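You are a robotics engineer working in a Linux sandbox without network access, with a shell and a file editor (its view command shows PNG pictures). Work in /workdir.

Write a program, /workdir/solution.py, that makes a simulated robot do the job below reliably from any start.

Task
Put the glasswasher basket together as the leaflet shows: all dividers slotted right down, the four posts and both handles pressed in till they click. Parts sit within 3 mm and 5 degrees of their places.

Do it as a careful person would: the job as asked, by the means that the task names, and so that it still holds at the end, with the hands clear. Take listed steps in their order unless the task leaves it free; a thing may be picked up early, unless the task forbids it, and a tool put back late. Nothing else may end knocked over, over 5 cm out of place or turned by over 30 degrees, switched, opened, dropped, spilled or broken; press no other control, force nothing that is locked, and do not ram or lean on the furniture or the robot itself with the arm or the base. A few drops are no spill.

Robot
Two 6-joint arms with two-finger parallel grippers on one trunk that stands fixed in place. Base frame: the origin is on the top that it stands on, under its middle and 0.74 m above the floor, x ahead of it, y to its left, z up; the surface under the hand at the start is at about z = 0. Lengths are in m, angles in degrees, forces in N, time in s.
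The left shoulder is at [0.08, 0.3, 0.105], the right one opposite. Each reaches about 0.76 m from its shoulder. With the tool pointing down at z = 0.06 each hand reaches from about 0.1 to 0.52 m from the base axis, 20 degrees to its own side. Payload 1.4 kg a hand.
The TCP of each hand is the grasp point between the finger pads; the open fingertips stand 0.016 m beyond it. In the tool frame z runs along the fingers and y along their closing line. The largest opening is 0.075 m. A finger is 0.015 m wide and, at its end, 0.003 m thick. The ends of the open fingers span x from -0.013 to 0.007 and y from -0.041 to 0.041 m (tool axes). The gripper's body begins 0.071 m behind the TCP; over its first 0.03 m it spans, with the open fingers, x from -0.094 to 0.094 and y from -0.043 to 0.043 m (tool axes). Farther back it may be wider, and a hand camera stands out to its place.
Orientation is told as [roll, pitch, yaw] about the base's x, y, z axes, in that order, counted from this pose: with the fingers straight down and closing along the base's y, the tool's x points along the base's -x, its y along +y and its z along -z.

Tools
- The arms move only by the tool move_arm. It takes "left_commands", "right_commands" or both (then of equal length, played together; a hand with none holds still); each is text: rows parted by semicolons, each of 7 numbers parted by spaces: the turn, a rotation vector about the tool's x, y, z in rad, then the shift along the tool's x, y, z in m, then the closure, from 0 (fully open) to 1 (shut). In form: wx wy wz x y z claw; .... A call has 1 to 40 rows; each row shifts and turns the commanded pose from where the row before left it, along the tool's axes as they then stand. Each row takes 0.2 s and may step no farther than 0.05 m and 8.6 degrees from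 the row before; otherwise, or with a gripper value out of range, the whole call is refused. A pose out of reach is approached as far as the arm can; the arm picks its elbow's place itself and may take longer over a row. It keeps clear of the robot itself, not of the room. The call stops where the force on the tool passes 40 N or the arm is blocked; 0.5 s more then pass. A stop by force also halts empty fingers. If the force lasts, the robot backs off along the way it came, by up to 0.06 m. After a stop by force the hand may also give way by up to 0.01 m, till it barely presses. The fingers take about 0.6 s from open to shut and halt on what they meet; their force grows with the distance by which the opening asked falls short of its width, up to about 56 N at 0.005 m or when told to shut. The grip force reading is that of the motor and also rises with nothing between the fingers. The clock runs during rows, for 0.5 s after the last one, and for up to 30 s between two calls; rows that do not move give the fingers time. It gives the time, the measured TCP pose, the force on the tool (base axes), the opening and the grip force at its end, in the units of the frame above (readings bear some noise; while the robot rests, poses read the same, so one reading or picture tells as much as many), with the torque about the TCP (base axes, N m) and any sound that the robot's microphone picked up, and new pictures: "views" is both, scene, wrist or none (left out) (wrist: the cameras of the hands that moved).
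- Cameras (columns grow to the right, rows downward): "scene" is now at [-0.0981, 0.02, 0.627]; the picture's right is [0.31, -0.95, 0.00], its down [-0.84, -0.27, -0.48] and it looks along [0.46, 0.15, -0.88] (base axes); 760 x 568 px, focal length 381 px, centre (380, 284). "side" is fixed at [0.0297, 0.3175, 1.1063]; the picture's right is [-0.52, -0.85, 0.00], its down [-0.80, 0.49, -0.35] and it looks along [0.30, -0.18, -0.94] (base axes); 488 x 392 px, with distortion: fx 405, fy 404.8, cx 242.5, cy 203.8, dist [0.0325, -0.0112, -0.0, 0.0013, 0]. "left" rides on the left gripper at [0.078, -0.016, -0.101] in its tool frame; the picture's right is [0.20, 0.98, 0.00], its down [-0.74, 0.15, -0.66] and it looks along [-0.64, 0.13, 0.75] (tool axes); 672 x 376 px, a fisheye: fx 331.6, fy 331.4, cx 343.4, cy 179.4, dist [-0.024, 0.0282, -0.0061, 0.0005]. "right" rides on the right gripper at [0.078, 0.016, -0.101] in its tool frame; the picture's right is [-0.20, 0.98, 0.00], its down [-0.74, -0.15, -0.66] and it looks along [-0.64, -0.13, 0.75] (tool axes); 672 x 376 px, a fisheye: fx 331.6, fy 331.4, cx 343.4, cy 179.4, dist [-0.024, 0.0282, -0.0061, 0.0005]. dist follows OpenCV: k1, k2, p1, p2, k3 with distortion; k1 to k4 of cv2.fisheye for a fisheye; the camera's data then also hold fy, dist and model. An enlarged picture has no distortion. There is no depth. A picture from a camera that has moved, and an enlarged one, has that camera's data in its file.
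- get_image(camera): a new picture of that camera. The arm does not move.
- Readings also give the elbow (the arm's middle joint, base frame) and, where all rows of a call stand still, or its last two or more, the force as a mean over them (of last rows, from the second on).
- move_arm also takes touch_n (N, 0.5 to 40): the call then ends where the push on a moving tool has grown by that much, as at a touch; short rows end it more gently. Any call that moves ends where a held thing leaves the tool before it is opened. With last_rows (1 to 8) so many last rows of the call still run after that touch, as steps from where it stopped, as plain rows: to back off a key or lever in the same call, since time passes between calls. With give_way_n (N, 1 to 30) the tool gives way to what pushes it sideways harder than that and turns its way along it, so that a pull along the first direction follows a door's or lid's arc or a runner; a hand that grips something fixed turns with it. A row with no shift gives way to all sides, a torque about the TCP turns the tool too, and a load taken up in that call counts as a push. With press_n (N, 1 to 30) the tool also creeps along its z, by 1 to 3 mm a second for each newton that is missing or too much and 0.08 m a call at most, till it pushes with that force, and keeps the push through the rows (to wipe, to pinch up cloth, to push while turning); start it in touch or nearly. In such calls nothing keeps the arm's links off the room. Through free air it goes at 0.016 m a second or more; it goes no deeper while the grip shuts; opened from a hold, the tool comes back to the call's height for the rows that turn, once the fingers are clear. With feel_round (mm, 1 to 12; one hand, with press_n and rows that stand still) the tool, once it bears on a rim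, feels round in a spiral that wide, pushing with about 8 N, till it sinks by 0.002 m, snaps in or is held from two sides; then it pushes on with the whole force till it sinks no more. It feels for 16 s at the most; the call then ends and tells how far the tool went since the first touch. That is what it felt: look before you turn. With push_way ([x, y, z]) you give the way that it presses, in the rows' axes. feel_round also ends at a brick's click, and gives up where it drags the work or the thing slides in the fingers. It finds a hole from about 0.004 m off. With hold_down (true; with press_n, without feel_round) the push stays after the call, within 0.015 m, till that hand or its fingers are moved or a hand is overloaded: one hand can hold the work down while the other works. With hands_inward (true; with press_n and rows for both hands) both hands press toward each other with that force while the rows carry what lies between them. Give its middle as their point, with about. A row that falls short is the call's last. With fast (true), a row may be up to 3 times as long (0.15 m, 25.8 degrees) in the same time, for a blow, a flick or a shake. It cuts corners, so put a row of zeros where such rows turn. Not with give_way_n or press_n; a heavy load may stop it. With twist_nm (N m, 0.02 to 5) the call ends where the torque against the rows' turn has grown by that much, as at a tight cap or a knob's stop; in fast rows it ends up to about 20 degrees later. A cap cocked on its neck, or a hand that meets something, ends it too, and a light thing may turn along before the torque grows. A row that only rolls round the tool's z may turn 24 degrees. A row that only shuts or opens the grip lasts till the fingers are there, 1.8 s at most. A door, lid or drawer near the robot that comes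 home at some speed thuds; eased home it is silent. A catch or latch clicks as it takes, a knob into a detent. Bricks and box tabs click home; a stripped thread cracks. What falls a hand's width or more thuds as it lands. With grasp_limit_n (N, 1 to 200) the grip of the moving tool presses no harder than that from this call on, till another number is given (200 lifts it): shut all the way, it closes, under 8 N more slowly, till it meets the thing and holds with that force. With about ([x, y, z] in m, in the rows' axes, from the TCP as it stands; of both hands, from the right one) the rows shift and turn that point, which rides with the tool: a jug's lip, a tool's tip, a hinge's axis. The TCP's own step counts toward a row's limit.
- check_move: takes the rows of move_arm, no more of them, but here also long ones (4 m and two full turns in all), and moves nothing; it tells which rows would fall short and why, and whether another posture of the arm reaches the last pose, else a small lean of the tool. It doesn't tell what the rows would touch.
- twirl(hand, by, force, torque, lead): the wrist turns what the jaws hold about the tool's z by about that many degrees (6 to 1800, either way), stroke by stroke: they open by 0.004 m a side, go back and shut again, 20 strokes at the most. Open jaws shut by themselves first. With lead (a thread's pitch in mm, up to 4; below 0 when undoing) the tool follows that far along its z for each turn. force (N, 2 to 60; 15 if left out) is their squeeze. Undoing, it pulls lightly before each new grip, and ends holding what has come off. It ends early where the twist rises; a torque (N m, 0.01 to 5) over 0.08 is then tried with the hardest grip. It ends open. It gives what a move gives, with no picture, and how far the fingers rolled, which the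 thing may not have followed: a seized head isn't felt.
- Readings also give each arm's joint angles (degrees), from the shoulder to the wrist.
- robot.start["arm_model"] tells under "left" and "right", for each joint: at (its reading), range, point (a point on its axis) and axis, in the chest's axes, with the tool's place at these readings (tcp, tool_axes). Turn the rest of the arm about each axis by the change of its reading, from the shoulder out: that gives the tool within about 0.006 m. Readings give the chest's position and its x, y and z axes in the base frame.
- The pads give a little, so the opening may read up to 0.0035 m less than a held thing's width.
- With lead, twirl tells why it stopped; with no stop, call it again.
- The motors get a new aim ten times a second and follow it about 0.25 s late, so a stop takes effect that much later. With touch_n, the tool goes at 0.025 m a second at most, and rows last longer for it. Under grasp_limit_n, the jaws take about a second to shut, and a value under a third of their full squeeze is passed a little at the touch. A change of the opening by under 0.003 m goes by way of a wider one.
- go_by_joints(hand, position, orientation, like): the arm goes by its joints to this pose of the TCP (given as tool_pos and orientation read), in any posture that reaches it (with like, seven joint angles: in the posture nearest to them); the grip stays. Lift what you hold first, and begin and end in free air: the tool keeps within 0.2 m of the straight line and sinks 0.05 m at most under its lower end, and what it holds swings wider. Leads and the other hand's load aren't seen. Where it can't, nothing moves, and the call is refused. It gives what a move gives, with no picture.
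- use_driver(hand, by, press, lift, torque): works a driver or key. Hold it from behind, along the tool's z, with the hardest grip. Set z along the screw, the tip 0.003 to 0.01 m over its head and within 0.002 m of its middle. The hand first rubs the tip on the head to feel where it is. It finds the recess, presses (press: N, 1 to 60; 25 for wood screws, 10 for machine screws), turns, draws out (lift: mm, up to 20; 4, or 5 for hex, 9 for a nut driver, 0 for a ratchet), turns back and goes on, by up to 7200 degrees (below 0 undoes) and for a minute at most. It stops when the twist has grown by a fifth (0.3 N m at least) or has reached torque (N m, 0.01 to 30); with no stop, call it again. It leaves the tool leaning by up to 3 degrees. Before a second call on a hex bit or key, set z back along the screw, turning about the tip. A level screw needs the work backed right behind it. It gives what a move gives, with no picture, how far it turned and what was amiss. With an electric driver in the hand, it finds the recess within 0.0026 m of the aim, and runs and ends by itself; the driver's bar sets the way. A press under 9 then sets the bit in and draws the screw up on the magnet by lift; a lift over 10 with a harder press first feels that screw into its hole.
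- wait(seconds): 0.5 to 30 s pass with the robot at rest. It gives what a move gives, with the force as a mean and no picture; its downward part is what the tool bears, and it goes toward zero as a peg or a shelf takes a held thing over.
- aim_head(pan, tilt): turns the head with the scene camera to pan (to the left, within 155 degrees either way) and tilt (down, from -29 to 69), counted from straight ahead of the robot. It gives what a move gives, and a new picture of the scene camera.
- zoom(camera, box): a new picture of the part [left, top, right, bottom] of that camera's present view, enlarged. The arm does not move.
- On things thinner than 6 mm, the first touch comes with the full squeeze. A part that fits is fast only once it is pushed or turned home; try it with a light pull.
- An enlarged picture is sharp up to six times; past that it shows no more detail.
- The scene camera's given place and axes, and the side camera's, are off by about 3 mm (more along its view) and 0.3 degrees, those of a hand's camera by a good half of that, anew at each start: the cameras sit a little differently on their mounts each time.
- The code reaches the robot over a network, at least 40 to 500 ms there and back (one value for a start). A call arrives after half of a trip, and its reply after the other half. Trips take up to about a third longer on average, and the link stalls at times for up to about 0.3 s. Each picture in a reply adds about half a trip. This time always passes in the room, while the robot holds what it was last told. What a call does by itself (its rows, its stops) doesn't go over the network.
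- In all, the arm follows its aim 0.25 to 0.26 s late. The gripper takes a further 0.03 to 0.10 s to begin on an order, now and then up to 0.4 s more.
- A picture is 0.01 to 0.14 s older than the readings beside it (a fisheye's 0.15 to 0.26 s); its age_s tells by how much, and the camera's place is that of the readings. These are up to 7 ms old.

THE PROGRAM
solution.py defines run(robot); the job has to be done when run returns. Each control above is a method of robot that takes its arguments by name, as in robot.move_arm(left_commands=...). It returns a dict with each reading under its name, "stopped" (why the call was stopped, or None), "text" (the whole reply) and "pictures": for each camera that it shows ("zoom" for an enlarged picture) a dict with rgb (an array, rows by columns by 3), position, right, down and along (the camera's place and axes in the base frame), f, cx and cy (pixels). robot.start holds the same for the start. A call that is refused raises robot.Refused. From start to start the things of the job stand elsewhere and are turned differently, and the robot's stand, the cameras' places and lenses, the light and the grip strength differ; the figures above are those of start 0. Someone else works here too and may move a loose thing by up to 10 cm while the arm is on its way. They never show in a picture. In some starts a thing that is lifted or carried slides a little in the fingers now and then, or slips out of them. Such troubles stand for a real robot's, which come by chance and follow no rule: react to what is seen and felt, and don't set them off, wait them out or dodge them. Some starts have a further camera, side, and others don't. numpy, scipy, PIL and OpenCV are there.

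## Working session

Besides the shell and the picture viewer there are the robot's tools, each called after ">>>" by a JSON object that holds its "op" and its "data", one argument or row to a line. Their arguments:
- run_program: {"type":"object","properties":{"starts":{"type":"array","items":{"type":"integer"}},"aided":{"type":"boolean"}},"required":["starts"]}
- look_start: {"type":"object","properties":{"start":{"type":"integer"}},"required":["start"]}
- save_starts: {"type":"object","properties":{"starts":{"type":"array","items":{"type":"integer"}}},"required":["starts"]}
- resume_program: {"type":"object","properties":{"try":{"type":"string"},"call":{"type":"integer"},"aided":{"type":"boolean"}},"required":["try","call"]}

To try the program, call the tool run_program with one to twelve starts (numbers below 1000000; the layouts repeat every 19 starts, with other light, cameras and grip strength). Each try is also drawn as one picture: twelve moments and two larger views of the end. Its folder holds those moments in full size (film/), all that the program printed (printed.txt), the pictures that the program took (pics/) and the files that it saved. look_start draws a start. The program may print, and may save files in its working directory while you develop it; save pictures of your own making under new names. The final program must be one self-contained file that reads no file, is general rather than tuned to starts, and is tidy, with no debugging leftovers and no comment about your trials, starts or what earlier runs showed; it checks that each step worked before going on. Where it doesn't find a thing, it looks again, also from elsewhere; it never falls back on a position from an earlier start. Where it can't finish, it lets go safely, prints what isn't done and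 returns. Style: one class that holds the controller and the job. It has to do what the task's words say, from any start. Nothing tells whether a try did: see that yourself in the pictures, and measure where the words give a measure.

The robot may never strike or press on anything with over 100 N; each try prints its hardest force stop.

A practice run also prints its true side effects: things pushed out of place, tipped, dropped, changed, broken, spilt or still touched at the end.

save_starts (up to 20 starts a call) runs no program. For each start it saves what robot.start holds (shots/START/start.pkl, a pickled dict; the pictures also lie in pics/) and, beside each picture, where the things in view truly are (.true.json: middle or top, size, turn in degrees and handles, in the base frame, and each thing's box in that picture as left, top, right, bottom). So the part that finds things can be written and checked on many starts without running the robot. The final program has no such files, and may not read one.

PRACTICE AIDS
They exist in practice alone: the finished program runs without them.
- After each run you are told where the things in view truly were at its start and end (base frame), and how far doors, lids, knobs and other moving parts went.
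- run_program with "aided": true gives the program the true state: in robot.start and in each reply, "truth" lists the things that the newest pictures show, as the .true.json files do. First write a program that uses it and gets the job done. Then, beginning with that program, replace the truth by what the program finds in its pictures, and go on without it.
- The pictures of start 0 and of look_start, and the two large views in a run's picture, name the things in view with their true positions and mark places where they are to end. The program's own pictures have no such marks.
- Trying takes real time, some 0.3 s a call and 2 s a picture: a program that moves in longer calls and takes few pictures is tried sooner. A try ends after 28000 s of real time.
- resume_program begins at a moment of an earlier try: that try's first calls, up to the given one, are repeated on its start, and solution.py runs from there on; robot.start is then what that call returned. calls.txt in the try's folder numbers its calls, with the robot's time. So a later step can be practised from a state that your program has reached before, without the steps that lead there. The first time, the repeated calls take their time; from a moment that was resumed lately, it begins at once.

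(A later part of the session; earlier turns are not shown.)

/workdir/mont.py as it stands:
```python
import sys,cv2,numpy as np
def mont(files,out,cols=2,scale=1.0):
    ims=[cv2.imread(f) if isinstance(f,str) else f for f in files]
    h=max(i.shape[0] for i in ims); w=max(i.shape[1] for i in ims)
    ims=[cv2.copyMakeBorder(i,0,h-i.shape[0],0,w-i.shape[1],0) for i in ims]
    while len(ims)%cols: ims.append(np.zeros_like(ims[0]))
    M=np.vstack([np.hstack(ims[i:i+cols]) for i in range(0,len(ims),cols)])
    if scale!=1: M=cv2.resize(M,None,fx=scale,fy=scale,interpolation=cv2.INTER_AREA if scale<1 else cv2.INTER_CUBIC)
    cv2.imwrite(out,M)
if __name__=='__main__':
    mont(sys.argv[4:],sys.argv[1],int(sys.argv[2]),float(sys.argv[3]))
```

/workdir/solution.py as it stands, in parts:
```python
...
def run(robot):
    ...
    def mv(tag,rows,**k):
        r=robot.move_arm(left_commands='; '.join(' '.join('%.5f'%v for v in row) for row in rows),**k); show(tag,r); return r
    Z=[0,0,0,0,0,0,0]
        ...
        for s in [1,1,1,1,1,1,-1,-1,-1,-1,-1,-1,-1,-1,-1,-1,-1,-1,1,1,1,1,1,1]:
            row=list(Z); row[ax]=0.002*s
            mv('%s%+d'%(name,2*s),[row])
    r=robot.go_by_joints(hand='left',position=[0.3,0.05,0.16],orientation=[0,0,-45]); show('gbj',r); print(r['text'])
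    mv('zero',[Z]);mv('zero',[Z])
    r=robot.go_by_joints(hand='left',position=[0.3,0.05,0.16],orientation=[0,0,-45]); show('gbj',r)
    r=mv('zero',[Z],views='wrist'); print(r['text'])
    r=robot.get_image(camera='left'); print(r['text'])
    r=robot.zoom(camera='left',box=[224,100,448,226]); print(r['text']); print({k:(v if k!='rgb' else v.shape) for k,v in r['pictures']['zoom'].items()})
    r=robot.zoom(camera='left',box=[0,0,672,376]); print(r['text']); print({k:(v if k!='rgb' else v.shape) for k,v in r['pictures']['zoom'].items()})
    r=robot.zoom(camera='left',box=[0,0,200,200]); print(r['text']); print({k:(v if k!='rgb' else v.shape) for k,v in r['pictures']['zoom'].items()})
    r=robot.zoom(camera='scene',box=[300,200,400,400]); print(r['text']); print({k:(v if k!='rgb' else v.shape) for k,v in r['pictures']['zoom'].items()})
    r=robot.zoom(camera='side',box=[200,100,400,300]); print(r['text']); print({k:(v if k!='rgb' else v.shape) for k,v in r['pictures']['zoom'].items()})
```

```bash
cd /workdir; cat $(ls -d runs/*|tail -1)/printed.txt | cut -c1-420
```

```text
/workdir/runs/005_start17 ['.link', 'solution.py', 'printed.txt', 'pics'] True 2
start 0.0 [0.399, 0.2947, 0.116] [-0.5, 0.2, 0.1] [-0.3, 0.2, -0.6] [0.6, 25.1, 0.0, 75.9, 79.2, 89.5, 0.6] None
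zero 0.9 [0.3991, 0.2944, 0.116] [-0.5, 0.2, 0.0] [-0.4, 0.4, 0.7] [0.6, 25.1, 0.0, 75.9, 79.2, 89.4, 0.6] None
time_s: 0.9
left_tool_pos: [0.3991, 0.2944, 0.116]
left_orientation: [-0.5, 0.2, 0.0]
left_force: [-0.4, 0.4, 0.7]
left_mean force: [0.1, 0.1, 0.09]
left_wrist_torque: [-0.03, -0.02, 0.0]
left_gripper_width: 0.0751
left_gripper_force: 0.1
left_joint angles: [0.6, 25.1, 0.0, 75.9, 79.2, 89.4, 0.6]
left_elbow: [0.193, 0.3002, 0.3437]
right_tool_pos: [0.3992, -0.2946, 0.1211]
right_orientation: [0.5, 1.0, -0.1]
right_force: [-1.0, -0.5, -0.5]
right_mean force: [-0.29, 0.38, 0.04]
right_wrist_torque: [0.05, 0.02, 0.01]
right_gripper_width: 0.0749
right_gripper_force: 0.0
right_joint angles: [0.6, 26.0, 0.0, 73.5, 81.4, 89.5, 0.7]
right_elbow: [0.1967, -0.2969, 0.3403]
left joints allow a turn about the tool's z of: [120.0, -120.0]
chest position: [0.0, 0.0, 0.1049]
chest axes: [[1.0, 0.0, 0.0], [0.0, 1.0, 0.0], [0.0, 0.0, 1.0]]
head pan, tilt: [6.2, 56.8]
dict_keys(['stopped', 'text', 'time_s', 'left_tool_pos', 'left_orientation', 'left_force', 'left_mean force', 'left_wrist_torque', 'left_gripper_width', 'left_gripper_force', 'left_joint angles', 'left_elbow', 'right_tool_pos', 'right_orientation', 'right_force', 'right_mean force', 'right_wrist_torque', 'right_gripper_width', 'right_gripper_force', 'right_joint angles', 'right_elbow', "left joints allow a turn about
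zero 1.8 [0.3991, 0.2944, 0.116] [-0.5, 0.2, 0.0] [0.4, -0.5, -0.5] [0.6, 25.1, 0.0, 75.9, 79.2, 89.4, 0.6] None
zero 2.8 [0.3991, 0.2944, 0.116] [-0.5, 0.2, 0.0] [0.3, 0.1, -0.3] [0.6, 25.1, 0.0, 75.9, 79.2, 89.4, 0.6] None
left hand would fall short: row 1 (row 1: joint 4 at its end (1 is at the shoulder); short by 0.242 m and 0.0 degrees; no clear posture reaches the last pose from here)
every row is in reach
up20 4.3 [0.3992, 0.2944, 0.1358] [-0.6, -0.2, 0.0] [-3.6, 0.0, -1.3] [0.6, 25.1, 0.0, 71.4, 83.4, 89.4, 0.6] None
zero 5.3 [0.3994, 0.2944, 0.1358] [-0.6, -0.3, 0.0] [-3.1, 0.6, -1.4] [0.6, 25.1, 0.0, 71.4, 83.3, 89.4, 0.6] None
back60 6.4 [0.3383, 0.2947, 0.1351] [-0.5, 1.1, 0.0] [5.7, 0.1, 2.2] [0.7, 12.0, 0.0, 89.2, 79.9, 89.4, 0.7] None
zero 7.4 [0.338, 0.2948, 0.135] [-0.5, 1.2, 0.0] [4.2, -0.2, 2.0] [0.6, 12.0, 0.0, 89.2, 79.9, 89.4, 0.7] None
y+2 8.3 [0.3381, 0.2956, 0.1348] [-0.5, 1.2, 0.1] [2.3, -1.5, 1.5] [0.5, 12.0, 0.0, 89.2, 79.9, 89.5, 0.6] None
y+2 9.3 [0.3381, 0.2969, 0.135] [-0.5, 1.2, 0.1] [2.9, -0.8, 1.8] [0.2, 12.0, 0.0, 89.2, 79.9, 89.5, 0.4] None
y+2 10.3 [0.338, 0.2997, 0.1348] [-0.5, 1.2, 0.2] [2.7, -1.0, 0.9] [-0.2, 12.0, 0.0, 89.3, 79.9, 89.5, -0.1] None
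y+2 11.2 [0.338, 0.301, 0.1347] [-0.5, 1.2, 0.2] [2.9, -0.9, -0.2] [-0.5, 12.0, 0.0, 89.3, 79.9, 89.5, -0.3] None
y+2 12.2 [0.338, 0.3026, 0.1348] [-0.5, 1.2, 0.2] [2.7, -0.3, 0.6] [-0.8, 12.0, 0.0, 89.3, 79.9, 89.5, -0.6] None
y+2 13.2 [0.3379, 0.3049, 0.1348] [-0.5, 1.2, 0.2] [2.7, -0.8, 0.7] [-1.1, 12.0, 0.0, 89.3, 79.9, 89.5, -1.0] None
y-2 14.2 [0.3379, 0.3044, 0.1348] [-0.5, 1.2, 0.1] [1.3, 0.6, 1.7] [-1.1, 12.0, 0.0, 89.3, 79.9, 89.5, -0.9] None
y-2 15.1 [0.3379, 0.3031, 0.1349] [-0.5, 1.2, 0.0] [3.0, 1.6, 1.1] [-0.8, 12.0, 0.0, 89.3, 79.9, 89.5, -0.9] None
y-2 16.1 [0.3377, 0.3027, 0.1349] [-0.5, 1.2, 0.0] [1.9, 0.8, 1.4] [-0.8, 12.0, 0.0, 89.3, 79.9, 89.5, -0.7] None
y-2 17.1 [0.3385, 0.3003, 0.1347] [-0.5, 1.0, -0.1] [2.3, 0.5, 1.0] [-0.3, 12.0, 0.0, 89.3, 79.8, 89.5, -0.4] None
y-2 18.0 [0.3388, 0.2983, 0.1345] [-0.5, 1.0, -0.1] [1.6, 0.5, 0.7] [0.0, 12.0, 0.0, 89.3, 79.7, 89.5, 0.0] None
y-2 19.0 [0.3383, 0.2964, 0.1347] [-0.5, 1.1, -0.1] [-1.8, 0.8, -0.8] [0.4, 12.0, 0.0, 89.3, 79.8, 89.4, 0.3] None
y-2 20.0 [0.3387, 0.2948, 0.1345] [-0.5, 1.0, 0.0] [1.4, 2.4, 0.7] [0.6, 12.0, 0.0, 89.3, 79.7, 89.4, 0.6] None
y-2 20.9 [0.3387, 0.2927, 0.1346] [-0.5, 1.0, -0.1] [1.7, -0.4, -0.6] [1.0, 12.0, 0.0, 89.3, 79.8, 89.4, 1.0] None
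y-2 21.9 [0.3385, 0.29, 0.1349] [-0.5, 1.0, -0.1] [2.9, 1.1, 1.8] [1.5, 12.0, 0.0, 89.3, 79.7, 89.4, 1.4] None
y-2 22.9 [0.3383, 0.2885, 0.1349] [-0.5, 1.0, -0.1] [3.4, 1.7, 2.4] [1.8, 12.0, 0.0, 89.3, 79.7, 89.4, 1.7] None
y-2 23.8 [0.3383, 0.2862, 0.1348] [-0.5, 1.0, -0.1] [2.5, 0.2, 1.5] [2.2, 12.0, 0.0, 89.3, 79.7, 89.4, 2.1] None
y-2 24.8 [0.3385, 0.2843, 0.1349] [-0.5, 1.0, -0.1] [2.9, -0.3, -0.1] [2.5, 12.0, 0.0, 89.3, 79.7, 89.4, 2.4] None
y+2 25.8 [0.3384, 0.2847, 0.1349] [-0.5, 1.0, 0.0] [1.8, 0.7, 0.7] [2.4, 12.0, 0.0, 89.3, 79.7, 89.4, 2.4] None
y+2 26.7 [0.3382, 0.286, 0.1347] [-0.5, 1.0, 0.2] [1.7, -0.1, -0.9] [2.2, 12.0, 0.0, 89.3, 79.7, 89.4, 2.4] None
y+2 27.7 [0.3381, 0.2864, 0.1349] [-0.5, 1.0, 0.1] [1.5, 0.0, -0.5] [2.1, 12.0, 0.0, 89.3, 79.8, 89.4, 2.2] None
y+2 28.6 [0.3382, 0.289, 0.1349] [-0.5, 1.0, 0.2] [2.5, -1.1, -0.9] [1.6, 11.9, 0.0, 89.3, 79.7, 89.4, 1.8] None
y+2 29.6 [0.3384, 0.2913, 0.135] [-0.5, 1.0, 0.2] [2.3, -0.3, 1.0] [1.2, 11.9, 0.0, 89.3, 79.7, 89.4, 1.4] None
y+2 30.6 [0.3384, 0.2933, 0.1351] [-0.5, 1.0, 0.2] [2.0, -2.2, 0.4] [0.9, 11.9, 0.0, 89.3, 79.7, 89.5, 1.1] None
x+2 31.6 [0.3375, 0.2931, 0.1349] [-0.5, 1.0, 0.2] [3.9, -0.9, 0.8] [0.9, 11.8, 0.0, 89.5, 79.7, 89.5, 1.1] None
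x+2 32.5 [0.3353, 0.2931, 0.135] [-0.5, 1.1, 0.2] [4.4, -1.1, 0.6] [0.9, 11.3, 0.0, 90.0, 79.7, 89.5, 1.1] None
x+2 33.5 [0.3333, 0.2931, 0.1344] [-0.5, 1.2, 0.2] [3.7, -0.3, 1.4] [0.9, 11.0, 0.0, 90.6, 79.6, 89.5, 1.1] None
x+2 34.5 [0.3313, 0.2936, 0.1348] [-0.5, 1.2, 0.2] [3.3, -0.5, 0.8] [0.9, 10.5, 0.0, 91.1, 79.6, 89.5, 1.1] None
x+2 35.4 [0.3291, 0.2932, 0.1345] [-0.5, 1.1, 0.1] [5.3, 0.6, 2.3] [1.0, 10.0, 0.0, 91.7, 79.4, 89.4, 1.1] None
x+2 36.4 [0.3269, 0.2934, 0.1349] [-0.5, 1.2, 0.2] [3.0, -0.5, 0.5] [0.9, 9.6, 0.0, 92.1, 79.4, 89.5, 1.0] None
x-2 37.4 [0.327, 0.2936, 0.1347] [-0.5, 1.2, 0.2] [0.2, 0.2, -0.7] [0.8, 9.6, 0.0, 92.1, 79.4, 89.5, 1.0] None
x-2 38.3 [0.3272, 0.2936, 0.1346] [-0.5, 1.2, 0.2] [-1.7, 0.2, -0.9] [0.8, 9.6, 0.0, 92.1, 79.4, 89.5, 1.0] None
x-2 39.3 [0.3291, 0.2939, 0.1362] [-0.5, 0.8, 0.2] [-4.2, -0.3, -2.4] [0.8, 9.7, 0.0, 91.7, 79.4, 89.5, 1.0] None
x-2 40.3 [0.3316, 0.2934, 0.1369] [-0.5, 0.4, 0.2] [-3.8, -0.2, -2.2] [0.9, 9.9, 0.0, 91.1, 79.3, 89.5, 1.0] None
x-2 41.2 [0.3335, 0.2936, 0.1367] [-0.5, 0.4, 0.2] [-4.0, -0.7, -1.9] [0.8, 10.2, 0.0, 90.8, 79.3, 89.5, 1.0] None
x-2 42.2 [0.3371, 0.2938, 0.1369] [-0.5, 0.1, 0.2] [-3.0, 0.4, -0.6] [0.8, 10.8, 0.0, 90.0, 79.2, 89.5, 1.0] None
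x-2 43.2 [0.3381, 0.2938, 0.1367] [-0.5, 0.2, 0.2] [-4.2, 0.2, -2.2] [0.8, 11.2, 0.0, 89.7, 79.3, 89.5, 1.0] None
x-2 44.1 [0.3414, 0.2937, 0.1371] [-0.5, -0.1, 0.2] [-3.3, -0.8, -1.2] [0.8, 11.6, 0.0, 89.1, 79.2, 89.5, 1.0] None
x-2 45.1 [0.3435, 0.2938, 0.1365] [-0.5, 0.0, 0.2] [-3.3, 0.0, -2.8] [0.8, 12.1, 0.0, 88.5, 79.3, 89.5, 1.0] None
x-2 46.1 [0.3459, 0.2939, 0.1362] [-0.5, -0.1, 0.2] [-4.4, -0.8, -2.4] [0.8, 12.6, 0.0, 88.1, 79.2, 89.5, 1.0] None
x-2 47.0 [0.3478, 0.2937, 0.1365] [-0.6, -0.3, 0.2] [-3.7, 0.3, -1.2] [0.8, 12.9, 0.0, 87.5, 79.3, 89.5, 1.0] None
x-2 48.0 [0.351, 0.2936, 0.1372] [-0.6, -0.5, 0.2] [-2.3, -0.8, -0.3] [0.8, 13.4, 0.0, 86.8, 79.4, 89.5, 1.0] None
x+2 49.0 [0.3509, 0.2938, 0.1375] [-0.6, -0.5, 0.2] [3.2, -0.9, 0.5] [0.8, 13.4, 0.0, 86.8, 79.4, 89.5, 1.0] None
x+2 49.9 [0.3501, 0.294, 0.1368] [-0.6, -0.4, 0.2] [5.6, -1.2, 2.2] [0.8, 13.3, 0.0, 86.9, 79.4, 89.5, 1.0] None
x+2 50.9 [0.3485, 0.2932, 0.1354] [-0.5, 0.0, 0.1] [4.4, 0.0, 2.4] [0.9, 13.3, 0.0, 87.3, 79.4, 89.5, 1.0] None
x+2 51.9 [0.3455, 0.2941, 0.1335] [-0.5, 0.7, 0.2] [3.6, -1.2, 1.2] [0.8, 13.2, 0.0, 88.0, 79.5, 89.5, 1.0] None
x+2 52.8 [0.343, 0.294, 0.1342] [-0.5, 0.7, 0.2] [3.6, -0.6, 1.8] [0.8, 12.7, 0.0, 88.5, 79.5, 89.5, 1.0] None
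x+2 53.8 [0.3411, 0.2939, 0.1343] [-0.5, 0.7, 0.2] [3.8, 0.0, 1.2] [0.8, 12.3, 0.0, 88.9, 79.5, 89.5, 1.0] None
z+2 54.8 [0.3402, 0.2937, 0.1331] [-0.5, 0.9, 0.2] [6.3, -0.3, 3.1] [0.8, 12.2, 0.0, 89.4, 79.3, 89.5, 1.0] None
z+2 55.8 [0.3386, 0.2939, 0.1308] [-0.5, 1.2, 0.2] [4.2, -0.3, 1.7] [0.7, 12.2, 0.0, 90.0, 79.0, 89.5, 1.0] None
z+2 56.7 [0.3389, 0.2941, 0.1288] [-0.5, 1.2, 0.2] [3.4, -0.6, 1.1] [0.7, 12.2, 0.0, 90.4, 78.6, 89.5, 1.0] None
z+2 57.7 [0.3389, 0.294, 0.1268] [-0.5, 1.2, 0.2] [4.1, -0.9, 2.3] [0.8, 12.1, 0.0, 90.9, 78.1, 89.5, 1.0] None
z+2 58.6 [0.3389, 0.2939, 0.1245] [-0.5, 1.1, 0.2] [6.4, 0.0, 1.4] [0.8, 12.1, 0.0, 91.5, 77.5, 89.5, 1.0] None
z+2 59.6 [0.3386, 0.2941, 0.1224] [-0.5, 1.2, 0.2] [3.7, 0.2, 0.7] [0.7, 12.1, 0.0, 91.9, 77.1, 89.5, 1.0] None
z-2 60.6 [0.3378, 0.2942, 0.1228] [-0.5, 1.3, 0.2] [2.4, 0.3, -0.9] [0.7, 12.1, 0.0, 91.9, 77.3, 89.5, 1.0] None
z-2 61.6 [0.338, 0.2941, 0.1227] [-0.5, 1.3, 0.2] [1.8, -1.0, -0.6] [0.7, 12.1, 0.0, 91.9, 77.3, 89.5, 1.0] None
z-2 62.5 [0.338, 0.2942, 0.1232] [-0.5, 1.3, 0.2] [0.4, -0.9, -1.8] [0.7, 12.1, 0.0, 91.8, 77.4, 89.5, 1.0] None
z-2 63.5 [0.3395, 0.2942, 0.126] [-0.5, 1.0, 0.2] [0.2, -0.5, -2.3] [0.7, 12.1, 0.0, 91.1, 77.8, 89.5, 0.9] None
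z-2 64.5 [0.3393, 0.2942, 0.1284] [-0.5, 1.0, 0.2] [-1.1, -0.7, -2.2] [0.7, 12.1, 0.0, 90.6, 78.3, 89.5, 0.9] None
z-2 65.4 [0.3391, 0.2943, 0.1307] [-0.5, 1.0, 0.2] [0.4, -0.4, -1.7] [0.7, 12.1, 0.0, 90.1, 78.8, 89.5, 0.9] None
z-2 66.4 [0.3398, 0.2933, 0.1332] [-0.5, 0.8, 0.1] [-3.2, -1.2, -1.8] [0.9, 12.1, 0.0, 89.4, 79.2, 89.5, 1.0] None
z-2 67.4 [0.3393, 0.2941, 0.1349] [-0.5, 0.9, 0.2] [-0.6, -0.7, -2.3] [0.7, 12.1, 0.0, 89.1, 79.7, 89.5, 1.0] None
z-2 68.3 [0.3396, 0.2941, 0.1369] [-0.5, 0.9, 0.2] [-0.1, -0.6, -1.7] [0.7, 12.1, 0.0, 88.7, 80.1, 89.5, 0.9] None
z-2 69.3 [0.3393, 0.294, 0.1386] [-0.5, 0.8, 0.2] [-0.3, -0.2, -1.7] [0.7, 12.1, 0.0, 88.3, 80.5, 89.5, 0.9] None
z-2 70.3 [0.3396, 0.2944, 0.1412] [-0.5, 0.8, 0.2] [-0.2, -0.6, -1.6] [0.7, 12.1, 0.0, 87.7, 81.0, 89.5, 0.9] None
z-2 71.2 [0.34, 0.2944, 0.144] [-0.5, 0.6, 0.2] [-1.3, -0.3, -0.9] [0.7, 12.1, 0.0, 87.0, 81.5, 89.5, 0.9] None
z+2 72.2 [0.3405, 0.2943, 0.1439] [-0.5, 0.5, 0.2] [1.9, -0.4, -0.5] [0.7, 12.1, 0.0, 87.0, 81.4, 89.5, 0.9] None
z+2 73.2 [0.3405, 0.2944, 0.1439] [-0.5, 0.5, 0.2] [2.0, -0.9, 1.6] [0.7, 12.0, 0.0, 87.1, 81.4, 89.5, 0.9] None
z+2 74.1 [0.3391, 0.2942, 0.1422] [-0.5, 0.8, 0.2] [2.7, -0.9, 0.8] [0.7, 12.0, 0.0, 87.4, 81.3, 89.5, 0.9] None
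z+2 75.1 [0.3386, 0.2946, 0.1395] [-0.5, 1.0, 0.3] [6.8, -1.6, 2.5] [0.7, 12.0, 0.0, 88.2, 80.8, 89.5, 0.9] None
z+2 76.1 [0.3385, 0.2944, 0.1373] [-0.5, 1.1, 0.2] [3.1, 0.0, 1.7] [0.7, 12.0, 0.0, 88.7, 80.4, 89.5, 0.9] None
z+2 77.0 [0.3391, 0.2942, 0.1356] [-0.5, 0.9, 0.2] [2.4, -0.4, 1.2] [0.7, 12.0, 0.0, 89.0, 79.9, 89.5, 0.9] None
Traceback (most recent call last):
  File "solution.py", line 22, in run
    r=robot.go_by_joints(hand='left',position=[0.3,0.05,0.16],orientation=[0,0,-45]); show('gbj',r); print(r['text'])
Refused: it found no way there; nothing moved
```

```bash
mkdir -p /workdir/dev; cd /workdir/dev; cat > base.py <<'E'
import numpy as np, cv2, pickle, json, glob, os
from scipy.spatial.transform import Rotation as Rot
np.set_printoptions(precision=4,suppress=True,linewidth=200)
R0=np.diag([-1.,1,-1])
def rv(v): return cv2.Rodrigues(np.asarray(v,float))[0]
def logr(R): return Rot.from_matrix(R).as_rotvec()
def pose(R=None,p=(0,0,0)):
    T=np.eye(4); T[:3,3]=p
    if R is not None: T[:3,:3]=R
    return T
def inv(T): return pose(T[:3,:3].T,-T[:3,:3].T@T[:3,3])
def ap(T,P): return np.asarray(P)@T[:3,:3].T+T[:3,3]
def rx(d): return rv([np.radians(d),0,0])
def ry(d): return rv([0,np.radians(d),0])
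def rz(d): return rv([0,0,np.radians(d)])
def tool(r,h):
    a=r[h+'_orientation']; return pose(rz(a[2])@ry(a[1])@rx(a[0])@R0,r[h+'_tool_pos'])
def rpy(T): return Rot.from_matrix(T[:3,:3]@R0).as_euler('xyz',degrees=True)
J=[0,1,3,4,5,6]
class Kin:
    def __init__(s,start,h):
        m=start['arm_model'][h]; c=np.array(start['chest position'])
        s.at=np.radians(m['at'])[J]; s.lim=np.radians(m['range'])[J]
        s.pt=np.array(m['point'])[J]+c; s.ax=np.array(m['axis'])[J]; s.ax/=np.linalg.norm(s.ax,axis=1)[:,None]
        s.T0=pose(Rot.from_matrix(np.array(m['tool_axes']).T).as_matrix(),np.array(m['tcp'])+c)
    def fk(s,q,jac=False):
        R=np.eye(3);p=np.zeros(3);A=[];P=[]
        for i in range(6):
            A.append(R@s.ax[i]);P.append(R@s.pt[i]+p)
            Ri=rv(s.ax[i]*(q[i]-s.at[i])); p=p+R@(s.pt[i]-Ri@s.pt[i]); R=R@Ri
        T=pose(R,p)@s.T0
        if not jac: return T
        A=np.array(A);P=np.array(P)
        return T,np.vstack([np.cross(A,T[:3,3]-P).T,A.T]),P
    def ik(s,T,q=None):
        q=s.at.copy() if q is None else q.copy()
        for k in range(60):
            F,Jm,_=s.fk(q,True)
            e=np.r_[T[:3,3]-F[:3,3],0.2*logr(T[:3,:3]@F[:3,:3].T)]; Jm[3:]*=0.2
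            if np.abs(e).max()<1e-5: break
            d=Jm.T@np.linalg.solve(Jm@Jm.T+1e-5*np.eye(6),e)
            q=np.clip(q+d*min(1,0.3/np.abs(d).max()),s.lim[:,0],s.lim[:,1])
        return q,np.abs(e).max()
def campose(p): 
    return pose(Rot.from_matrix(np.array([p['right'],p['down'],p['along']]).T).as_matrix(),p['position'])
def proj(p,P,C=None):
    X=ap(inv(campose(p) if C is None else C),P); x=X[...,0]/X[...,2]; y=X[...,1]/X[...,2]
    m=p.get('model')
    if m=='fisheye':
        r=np.hypot(X[...,0],X[...,1])+1e-12; t=np.arctan2(r,X[...,2]); k=p['dist']
        d=t*(1+k[0]*t**2+k[1]*t**4+k[2]*t**6+k[3]*t**8); x=X[...,0]/r*d; y=X[...,1]/r*d
    elif m=='radial':
        k=p['dist']; r2=x*x+y*y; g=1+k[0]*r2+k[1]*r2**2+k[4]*r2**3
        x,y=x*g+2*k[2]*x*y+k[3]*(r2+2*x*x),y*g+k[2]*(r2+2*y*y)+2*k[3]*x*y
    return np.stack([p['cx']+p['f']*x,p['cy']+p.get('fy',p['f'])*y],-1)
def loadpic(f):
    p=json.load(open(f.replace('.png','.json'))); p['rgb']=cv2.imread(f)[:,:,::-1].copy()
    for k in ['position','right','down','along']: p[k]=np.array(p[k])
    return p
class Bot:
    def __init__(s,robot):
        s.robot=robot; s.r=robot.start; s.kin={h:Kin(robot.start,h) for h in ['left','right']}
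        s.cmd={h:tool(s.r,h) for h in s.kin}; s.claw={h:0. for h in s.kin}; s.log=[]; s.cams=dict(robot.start['pictures'])
    def q(s,h): return np.radians(s.r[h+'_joint angles'])[J]
    def rec(s,tag,r):
        s.log.append((tag,r,{h:s.cmd[h].copy() for h in s.cmd}))
        for k,v in r.get('pictures',{}).items(): s.cams[k]=v
    def save(s): pickle.dump((s.robot.start,s.log),open('log.pkl','wb'))
    def go(s,h,*Ts,claw=None,step=0.03,tag='',hold=0,**k):
        rows=[];c=s.cmd[h]
        if claw is not None: s.claw[h]=claw
        for T in Ts:
            D=inv(c)@T; w=logr(D[:3,:3]); n=max(1,int(np.ceil(max(np.linalg.norm(D[:3,3])/step,np.degrees(np.linalg.norm(w))/7))))
            c0=c
            for i in range(1,n+1):
                N=c0@pose(rv(w*i/n),D[:3,3]*i/n); d=inv(c)@N; rows.append(np.r_[logr(d[:3,:3]),d[:3,3],s.claw[h]]); c=N
        rows+=[np.r_[np.zeros(6),s.claw[h]]]*hold
        for i in range(0,len(rows),40):
            s.r=s.robot.move_arm(**{h+'_commands':'; '.join(' '.join('%.6f'%v for v in r) for r in rows[i:i+40])},**k)
        s.cmd[h]=c; s.rec(tag,s.r)
        M=tool(s.r,h)
        print(tag,h,s.r['time_s'],'err',np.round((M[:3,3]-c[:3,3])*1e3,1),np.round(np.degrees(logr(M[:3,:3]@c[:3,:3].T)),1),'F',s.r[h+'_force'],'w',s.r[h+'_gripper_width'],s.r[h+'_joint angles'],s.r['stopped'] or '')
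        return s.r
    def look(s,cam,P,w,tag='',h=None):
        p=s.cams[cam]; u,v=proj(p,np.array(P,float)); H,W=p['rgb'].shape[:2]; h=h or w*H/W
        u=np.clip(u,w/2,W-w/2); v=np.clip(v,h/2,H-h/2)
        r=s.robot.zoom(camera=cam,box=[int(u-w/2),int(v-h/2),int(u+w/2),int(v+h/2)]); s.rec(tag,r); return r['pictures']['zoom']
    def head(s,pan,tilt):
        r=s.robot.aim_head(pan=pan,tilt=tilt); s.rec('head',r); s.r=r
def down(p,yaw=0,tilt=0): return pose(rz(yaw)@ry(-tilt)@R0,p)
E
cd ..; python3 -c "
import sys; sys.path.insert(0,'dev')
from base import *
d=pickle.load(open('shots/17/start.pkl','rb'))
for h in ['left','right']:
  k=Kin(d,h); print(k.fk(k.at)-tool(d,h))
  print(k.fk(np.radians([0.7, 12.1, 0.0, 91.9, 77.3, 89.5, 1.0])[J])[:3,3])
  print(inv(tool(d,h))@campose(d['pictures'][h]))
k=Kin(d,'left')
for tilt in [0,10,20,30,45,60,75,90]:
  print('tilt',tilt)
  for z in [0.05,0.08,0.11,0.14,0.17,0.2,0.25]:
    ok=[r for r in np.arange(0.06,0.8,0.01) if k.ik(down([0.06+r,0.3,z],0,tilt))[1]<1e-4]
    print('  ',z,np.round([min(ok),max(ok)],2) if ok else None,len(ok),end=';')
  print()
"
```

```text
[[ 0.      0.0007 -0.0003  0.0001]
 [ 0.0007 -0.     -0.0006  0.    ]
 [ 0.0003 -0.0006  0.     -0.    ]
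 [ 0.      0.      0.      0.    ]]
[0.3381 0.2944 0.1228]
[[ 0.202  -0.7395 -0.6421  0.0774]
 [ 0.9794  0.153   0.1319 -0.0158]
 [ 0.0007 -0.6555  0.7552 -0.1007]
 [ 0.      0.      0.      1.    ]]
[[ 0.      0.0006 -0.0001  0.0001]
 [ 0.0006 -0.      0.0001  0.    ]
 [ 0.0001  0.0001  0.     -0.0001]
 [ 0.      0.      0.      0.    ]]
[ 0.3381 -0.2943  0.1228]
[[-0.2038 -0.7389 -0.6422  0.0776]
 [ 0.979  -0.1535 -0.1341  0.0159]
 [ 0.0005 -0.6561  0.7547 -0.1009]
 [ 0.      0.      0.      1.    ]]
tilt 0
   0.05 [0.06 0.45] 40;   0.08 [0.06 0.42] 37;   0.11 [0.06 0.4 ] 35;   0.14 [0.09 0.36] 28;   0.17 [0.16 0.29] 14;   0.2 None 0;   0.25 None 0;
tilt 10
   0.05 [0.06 0.49] 44;   0.08 [0.06 0.48] 43;   0.11 [0.06 0.46] 41;   0.14 [0.07 0.44] 38;   0.17 [0.11 0.4 ] 30;   0.2 [0.16 0.34] 19;   0.25 None 0;
tilt 20
   0.05 [0.06 0.54] 49;   0.08 [0.06 0.53] 48;   0.11 [0.06 0.51] 46;   0.14 [0.06 0.49] 44;   0.17 [0.08 0.47] 40;   0.2 [0.11 0.44] 34;   0.25 [0.21 0.35] 15;
tilt 30
   0.05 [0.06 0.58] 53;   0.08 [0.06 0.57] 52;   0.11 [0.06 0.56] 51;   0.14 [0.06 0.54] 49;   0.17 [0.06 0.52] 47;   0.2 [0.08 0.5 ] 43;   0.25 [0.13 0.45] 33;
tilt 45
   0.05 [0.11 0.65] 55;   0.08 [0.09 0.64] 56;   0.11 [0.06 0.63] 58;   0.14 [0.06 0.61] 56;   0.17 [0.06 0.6 ] 55;   0.2 [0.06 0.58] 53;   0.25 [0.08 0.54] 47;
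tilt 60
   0.05 [0.18 0.71] 54;   0.08 [0.17 0.7 ] 54;   0.11 [0.15 0.69] 55;   0.14 [0.12 0.68] 57;   0.17 [0.08 0.67] 60;   0.2 [0.06 0.65] 60;   0.25 [0.06 0.62] 57;
tilt 75
   0.05 [0.31 0.75] 45;   0.08 [0.27 0.75] 49;   0.11 [0.21 0.74] 54;   0.14 [0.2  0.73] 54;   0.17 [0.18 0.72] 55;   0.2 [0.15 0.71] 57;   0.25 [0.06 0.69] 64;
tilt 90
   0.05 [0.46 0.77] 32;   0.08 [0.37 0.77] 41;   0.11 [0.33 0.77] 45;   0.14 [0.3  0.77] 48;   0.17 [0.23 0.76] 54;   0.2 [0.22 0.75] 54;   0.25 [0.18 0.74] 57;
```

```bash
cd /workdir; cat > solution.py <<'E'
import sys; sys.path.insert(0,'/workdir/dev')
from base import *
def run(robot):
  b=Bot(robot)
  try:
    for h,s in [('left',1),('right',-1)]:
        b.go(h,down([0.39,0.3*s,0.17],0,15),down([0.2,0.3*s,0.2],0,30),tag='park')
    b.head(0,55)
    b.look('scene',[0.287,0.052,0.04],270,'basket')
    for P in [[0.51,-0.25,0.05],[0.38,-0.25,0.03],[0.25,-0.25,0.03]]: b.look('scene',P,126,'rpan')
    for P in [[0.48,0.42,0.04],[0.3,0.42,0.04]]: b.look('scene',P,126,'lpan')
    b.go('left',down([0.3,0.12,0.17],-90,20),tag='gripper')
    b.look('scene',[0.3,0.16,0.24],200,'gripper')
    b.look('side',[0.3,0.16,0.24],120,'gripper')
    for P,yaw,tilt in [([0.3,0.12,0.14],-90,10),([0.3,0.05,0.14],-90,20),([0.25,0.05,0.14],-90,20),([0.25,0.1,0.14],0,10),([0.3,0.1,0.14],0,20),([0.3,0.0,0.14],-50,35),([0.3,0.0,0.22],-50,35),([0.2,0.1,0.14],-45,0)]:
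        T=down(P,yaw,tilt); print(b.kin['left'].ik(T)[1])
        b.go('left',T,tag='view',hold=1,views='wrist')
    b.look('left',[0.3,0.0,0.0],336,'wz')
    b.look('left',[0.3,0.0,0.0],672,'wz')
    b.go('left',down([0.2,0.3,0.2],0,30),tag='park')
    for P,yaw,tilt in [([0.25,-0.15,0.14],90,10),([0.3,-0.05,0.14],90,20),([0.25,0.0,0.14],0,10),([0.3,0.0,0.14],50,35)]:
        T=down(P,yaw,tilt); print(b.kin['right'].ik(T)[1])
        b.go('right',T,tag='view',hold=1,views='wrist')
  finally: b.save()
E
```

```text
(no output)
```

>>> {"op": "run_program", "data": {
  "starts": [17]
}}

```text
start 17: the program ran to its end; ended at 46 s after 27 calls; force stops 0; side effects: none; picture: runs/006_start17/film.png
truly, at the start (base frame, m): glasswasher basket middle [0.287, 0.052, 0.036], turned -92.0 degrees; long divider middle [0.396, 0.392, 0.034], turned 2.0 degrees; long divider middle [0.398, 0.342, 0.034], turned 2.0 degrees; cross divider middle [0.327, -0.208, 0.034], turned -90.0 degrees; cross divider middle [0.327, -0.253, 0.034], turned -90.0 degrees; cross divider middle [0.327, -0.298, 0.034], turned -90.0 degrees; cross divider middle [0.327, -0.343, 0.034], turned -90.0 degrees; stacking post middle [0.51, -0.208, 0.052], turned -90.0 degrees; stacking post middle [0.51, -0.253, 0.052], turned -90.0 degrees; stacking post middle [0.51, -0.298, 0.052], turned -90.0 degrees; stacking post middle [0.51, -0.343, 0.052], turned -90.0 degrees; basket handle middle [0.309, 0.459, 0.039], turned -88.0 degrees; basket handle middle [0.479, 0.465, 0.039], turned -88.0 degrees; basket post pan middle [0.37, -0.275, 0.012], turned -90.0 degrees; basket handle pan middle [0.395, 0.407, 0.012], turned -88.0 degrees; glasswasher basket leaflet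 middle [0.624, 0.061, 0.133], turned -88.0 degrees
truly, at the end (base frame, m): glasswasher basket middle [0.287, 0.052, 0.036], turned -92.0 degrees; long divider middle [0.396, 0.392, 0.034], turned 2.0 degrees; long divider middle [0.398, 0.342, 0.034], turned 2.0 degrees; cross divider middle [0.327, -0.208, 0.034], turned -90.0 degrees; cross divider middle [0.327, -0.253, 0.034], turned -90.0 degrees; cross divider middle [0.327, -0.298, 0.034], turned -90.0 degrees; cross divider middle [0.327, -0.343, 0.034], turned -90.0 degrees; stacking post middle [0.51, -0.208, 0.052], turned -90.0 degrees; stacking post middle [0.51, -0.253, 0.052], turned -90.0 degrees; stacking post middle [0.51, -0.298, 0.052], turned -90.0 degrees; stacking post middle [0.51, -0.343, 0.052], turned -90.0 degrees; basket handle middle [0.309, 0.459, 0.039], turned -88.0 degrees; basket handle middle [0.479, 0.465, 0.039], turned -88.0 degrees; basket handle pan middle [0.395, 0.407, 0.012], turned -88.0 degrees; basket post pan middle [0.37, -0.275, 0.012], turned -90.0 degrees; glasswasher basket leaflet middle [0.624, 0.061, 0.133], turned -88.0 degrees
park left 2.7 err [ 3.3 -0.2  3.5] [-0.1 -0.7  0. ] F [0.2, -2.5, 2.2] w 0.0751 [0.0, -42.0, 0.0, 114.4, 76.9, 90.0, 0.1] 
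park right 5.4 err [2.5 0.5 2.8] [ 0.3 -0.7 -0. ] F [1.4, 3.1, 1.9] w 0.0749 [-0.1, -42.3, 0.0, 114.6, 76.9, 89.8, 0.1] 
gripper left 12.6 err [0.6 3.4 0.6] [ 0.  -0.4  0.5] F [-3.9, 3.0, -3.0] w 0.0751 [33.9, 1.0, 0.0, 92.4, 74.7, 73.8, -53.9] 
8.652176713974669e-08
view left 14.8 err [0.5 0.4 3.6] [-0.7 -0.3 -0.3] F [-1.1, 1.8, -0.9] w 0.0751 [38.7, 5.8, 0.0, 93.2, 74.1, 81.8, -51.2] 
2.244057194511484e-07
view left 16.5 err [-1.4  5.8  0.7] [ 0.7 -0.2  0.2] F [-1.2, 2.3, -1.6] w 0.0751 [44.1, 9.3, 0.0, 90.3, 66.7, 76.4, -44.1] 
9.032651073072151e-09
view left 18.0 err [-0.5  1.1 -1.6] [ 0.4  0.8 -0.2] F [2.9, -3.9, 3.4] w 0.0751 [50.7, 2.6, 0.0, 98.3, 64.1, 77.2, -37.6] 
4.1469652939385426e-07
view left 21.7 err [-2.1 -1.3 -2.7] [-0.1  0.4 -0.7] F [-1.7, 0.6, -1.3] w 0.0751 [44.7, 1.2, 0.0, 99.6, 72.3, 96.6, 43.6] 
1.248483984070717e-07
view left 23.2 err [-5.7  1.2  0.3] [-0.3  0.6 -0.1] F [-2.5, 1.3, -0.9] w 0.0751 [41.9, 1.3, 0.0, 99.3, 64.6, 102.6, 40.2] 
1.7561485374448113e-08
view left 25.9 err [1.5 2.3 4.8] [-0.4 -0.1  0.7] F [2.0, -2.5, 2.4] w 0.0751 [51.2, 1.7, 0.0, 102.7, 40.2, 91.0, 1.6] 
5.726072373752125e-06
view left 27.6 err [1.2 2.9 0.7] [-0.5 -0.4  0.5] F [-1.6, 1.8, -2.7] w 0.0751 [51.2, 3.8, 0.0, 83.0, 57.6, 90.9, 1.4] 
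2.1606310539569696e-08
view left 29.9 err [ 3.7 -1.1  0.4] [-0.2 -0.5 -0.2] F [1.8, -1.3, 0.5] w 0.0751 [53.2, 3.6, 0.0, 97.3, 78.6, 90.2, 8.0] 
park left 33.2 err [-0.6  0.8  1.7] [ 0.3  0.3 -0.2] F [0.4, -2.9, 0.6] w 0.0751 [-0.2, -42.1, 0.0, 114.5, 77.9, 90.0, -0.5] 
9.090579501658258e-07
view right 37.0 err [ 0.8 -2.6 -0.2] [-0.  -0.6 -0.7] F [-1.4, -2.7, -1.1] w 0.0749 [40.5, -7.0, 0.0, 106.8, 73.1, 82.9, -48.4] 
3.170876599623007e-07
view right 38.9 err [-1.6 -5.9  0.6] [-0.6 -0.4  0.1] F [-2.1, -3.8, -1.7] w 0.0749 [44.2, 9.0, 0.0, 90.6, 66.4, 76.4, -44.3] 
1.797877924314406e-07
view right 42.5 err [ 0.  -0.3  1.5] [ 0.7 -0.2  0.4] F [-1.0, -1.4, -0.4] w 0.0749 [55.6, 18.1, 0.0, 78.8, 76.7, 98.0, 54.8] 
2.2586270362232754e-08
view right 45.2 err [-0.4  0.1 -3.3] [-0.5  0.5 -0.4] F [3.3, 5.8, 2.5] w 0.0749 [51.7, 2.8, 0.0, 102.9, 40.0, 91.2, 1.7]
```

```bash
cd /workdir; R=$(ls -d runs/*|tail -1); ls $R/pics/*.png | xargs -n1 basename | tr '\n' ' '; head -20 $R/printed.txt
```

```text
000_left.png 000_right.png 000_scene.png 000_side.png 004_scene.png 005_zoom.png 006_zoom.png 007_zoom.png 008_zoom.png 009_zoom.png 010_zoom.png 013_zoom.png 014_zoom.png 015_left.png 016_left.png 017_left.png 019_left.png 020_left.png 022_left.png 023_left.png 024_left.png 026_zoom.png 027_zoom.png 029_right.png 031_right.png 032_right.png 034_right.png park left 2.7 err [ 3.3 -0.2  3.5] [-0.1 -0.7  0. ] F [0.2, -2.5, 2.2] w 0.0751 [0.0, -42.0, 0.0, 114.4, 76.9, 90.0, 0.1] 
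park right 5.4 err [2.5 0.5 2.8] [ 0.3 -0.7 -0. ] F [1.4, 3.1, 1.9] w 0.0749 [-0.1, -42.3, 0.0, 114.6, 76.9, 89.8, 0.1] 
gripper left 12.6 err [0.6 3.4 0.6] [ 0.  -0.4  0.5] F [-3.9, 3.0, -3.0] w 0.0751 [33.9, 1.0, 0.0, 92.4, 74.7, 73.8, -53.9] 
8.652176713974669e-08
view left 14.8 err [0.5 0.4 3.6] [-0.7 -0.3 -0.3] F [-1.1, 1.8, -0.9] w 0.0751 [38.7, 5.8, 0.0, 93.2, 74.1, 81.8, -51.2] 
2.244057194511484e-07
view left 16.5 err [-1.4  5.8  0.7] [ 0.7 -0.2  0.2] F [-1.2, 2.3, -1.6] w 0.0751 [44.1, 9.3, 0.0, 90.3, 66.7, 76.4, -44.1] 
9.032651073072151e-09
view left 18.0 err [-0.5  1.1 -1.6] [ 0.4  0.8 -0.2] F [2.9, -3.9, 3.4] w 0.0751 [50.7, 2.6, 0.0, 98.3, 64.1, 77.2, -37.6] 
4.1469652939385426e-07
view left 21.7 err [-2.1 -1.3 -2.7] [-0.1  0.4 -0.7] F [-1.7, 0.6, -1.3] w 0.0751 [44.7, 1.2, 0.0, 99.6, 72.3, 96.6, 43.6] 
1.248483984070717e-07
view left 23.2 err [-5.7  1.2  0.3] [-0.3  0.6 -0.1] F [-2.5, 1.3, -0.9] w 0.0751 [41.9, 1.3, 0.0, 99.3, 64.6, 102.6, 40.2] 
1.7561485374448113e-08
view left 25.9 err [1.5 2.3 4.8] [-0.4 -0.1  0.7] F [2.0, -2.5, 2.4] w 0.0751 [51.2, 1.7, 0.0, 102.7, 40.2, 91.0, 1.6] 
5.726072373752125e-06
view left 27.6 err [1.2 2.9 0.7] [-0.5 -0.4  0.5] F [-1.6, 1.8, -2.7] w 0.0751 [51.2, 3.8, 0.0, 83.0, 57.6, 90.9, 1.4] 
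2.1606310539569696e-08
view left 29.9 err [ 3.7 -1.1  0.4] [-0.2 -0.5 -0.2] F [1.8, -1.3, 0.5] w 0.0751 [53.2, 3.6, 0.0, 97.3, 78.6, 90.2, 8.0] 
park left 33.2 err [-0.6  0.8  1.7] [ 0.3  0.3 -0.2] F [0.4, -2.9, 0.6] w 0.0751 [-0.2, -42.1, 0.0, 114.5, 77.9, 90.0, -0.5] 
```

```bash
cd /workdir; P=runs/006_start17/pics; python3 mont.py tmp/a.png 2 1 $P/004_scene.png $P/006_zoom.png $P/007_zoom.png $P/008_zoom.png;  python3 mont.py tmp/b.png 2 1 $P/009_zoom.png $P/010_zoom.png $P/013_zoom.png $P/014_zoom.png; python3 mont.py tmp/c.png 2 1 $P/015_left.png $P/016_left.png $P/020_left.png $P/022_left.png $P/027_zoom.png $P/031_right.png
```

```text
(no output)
```

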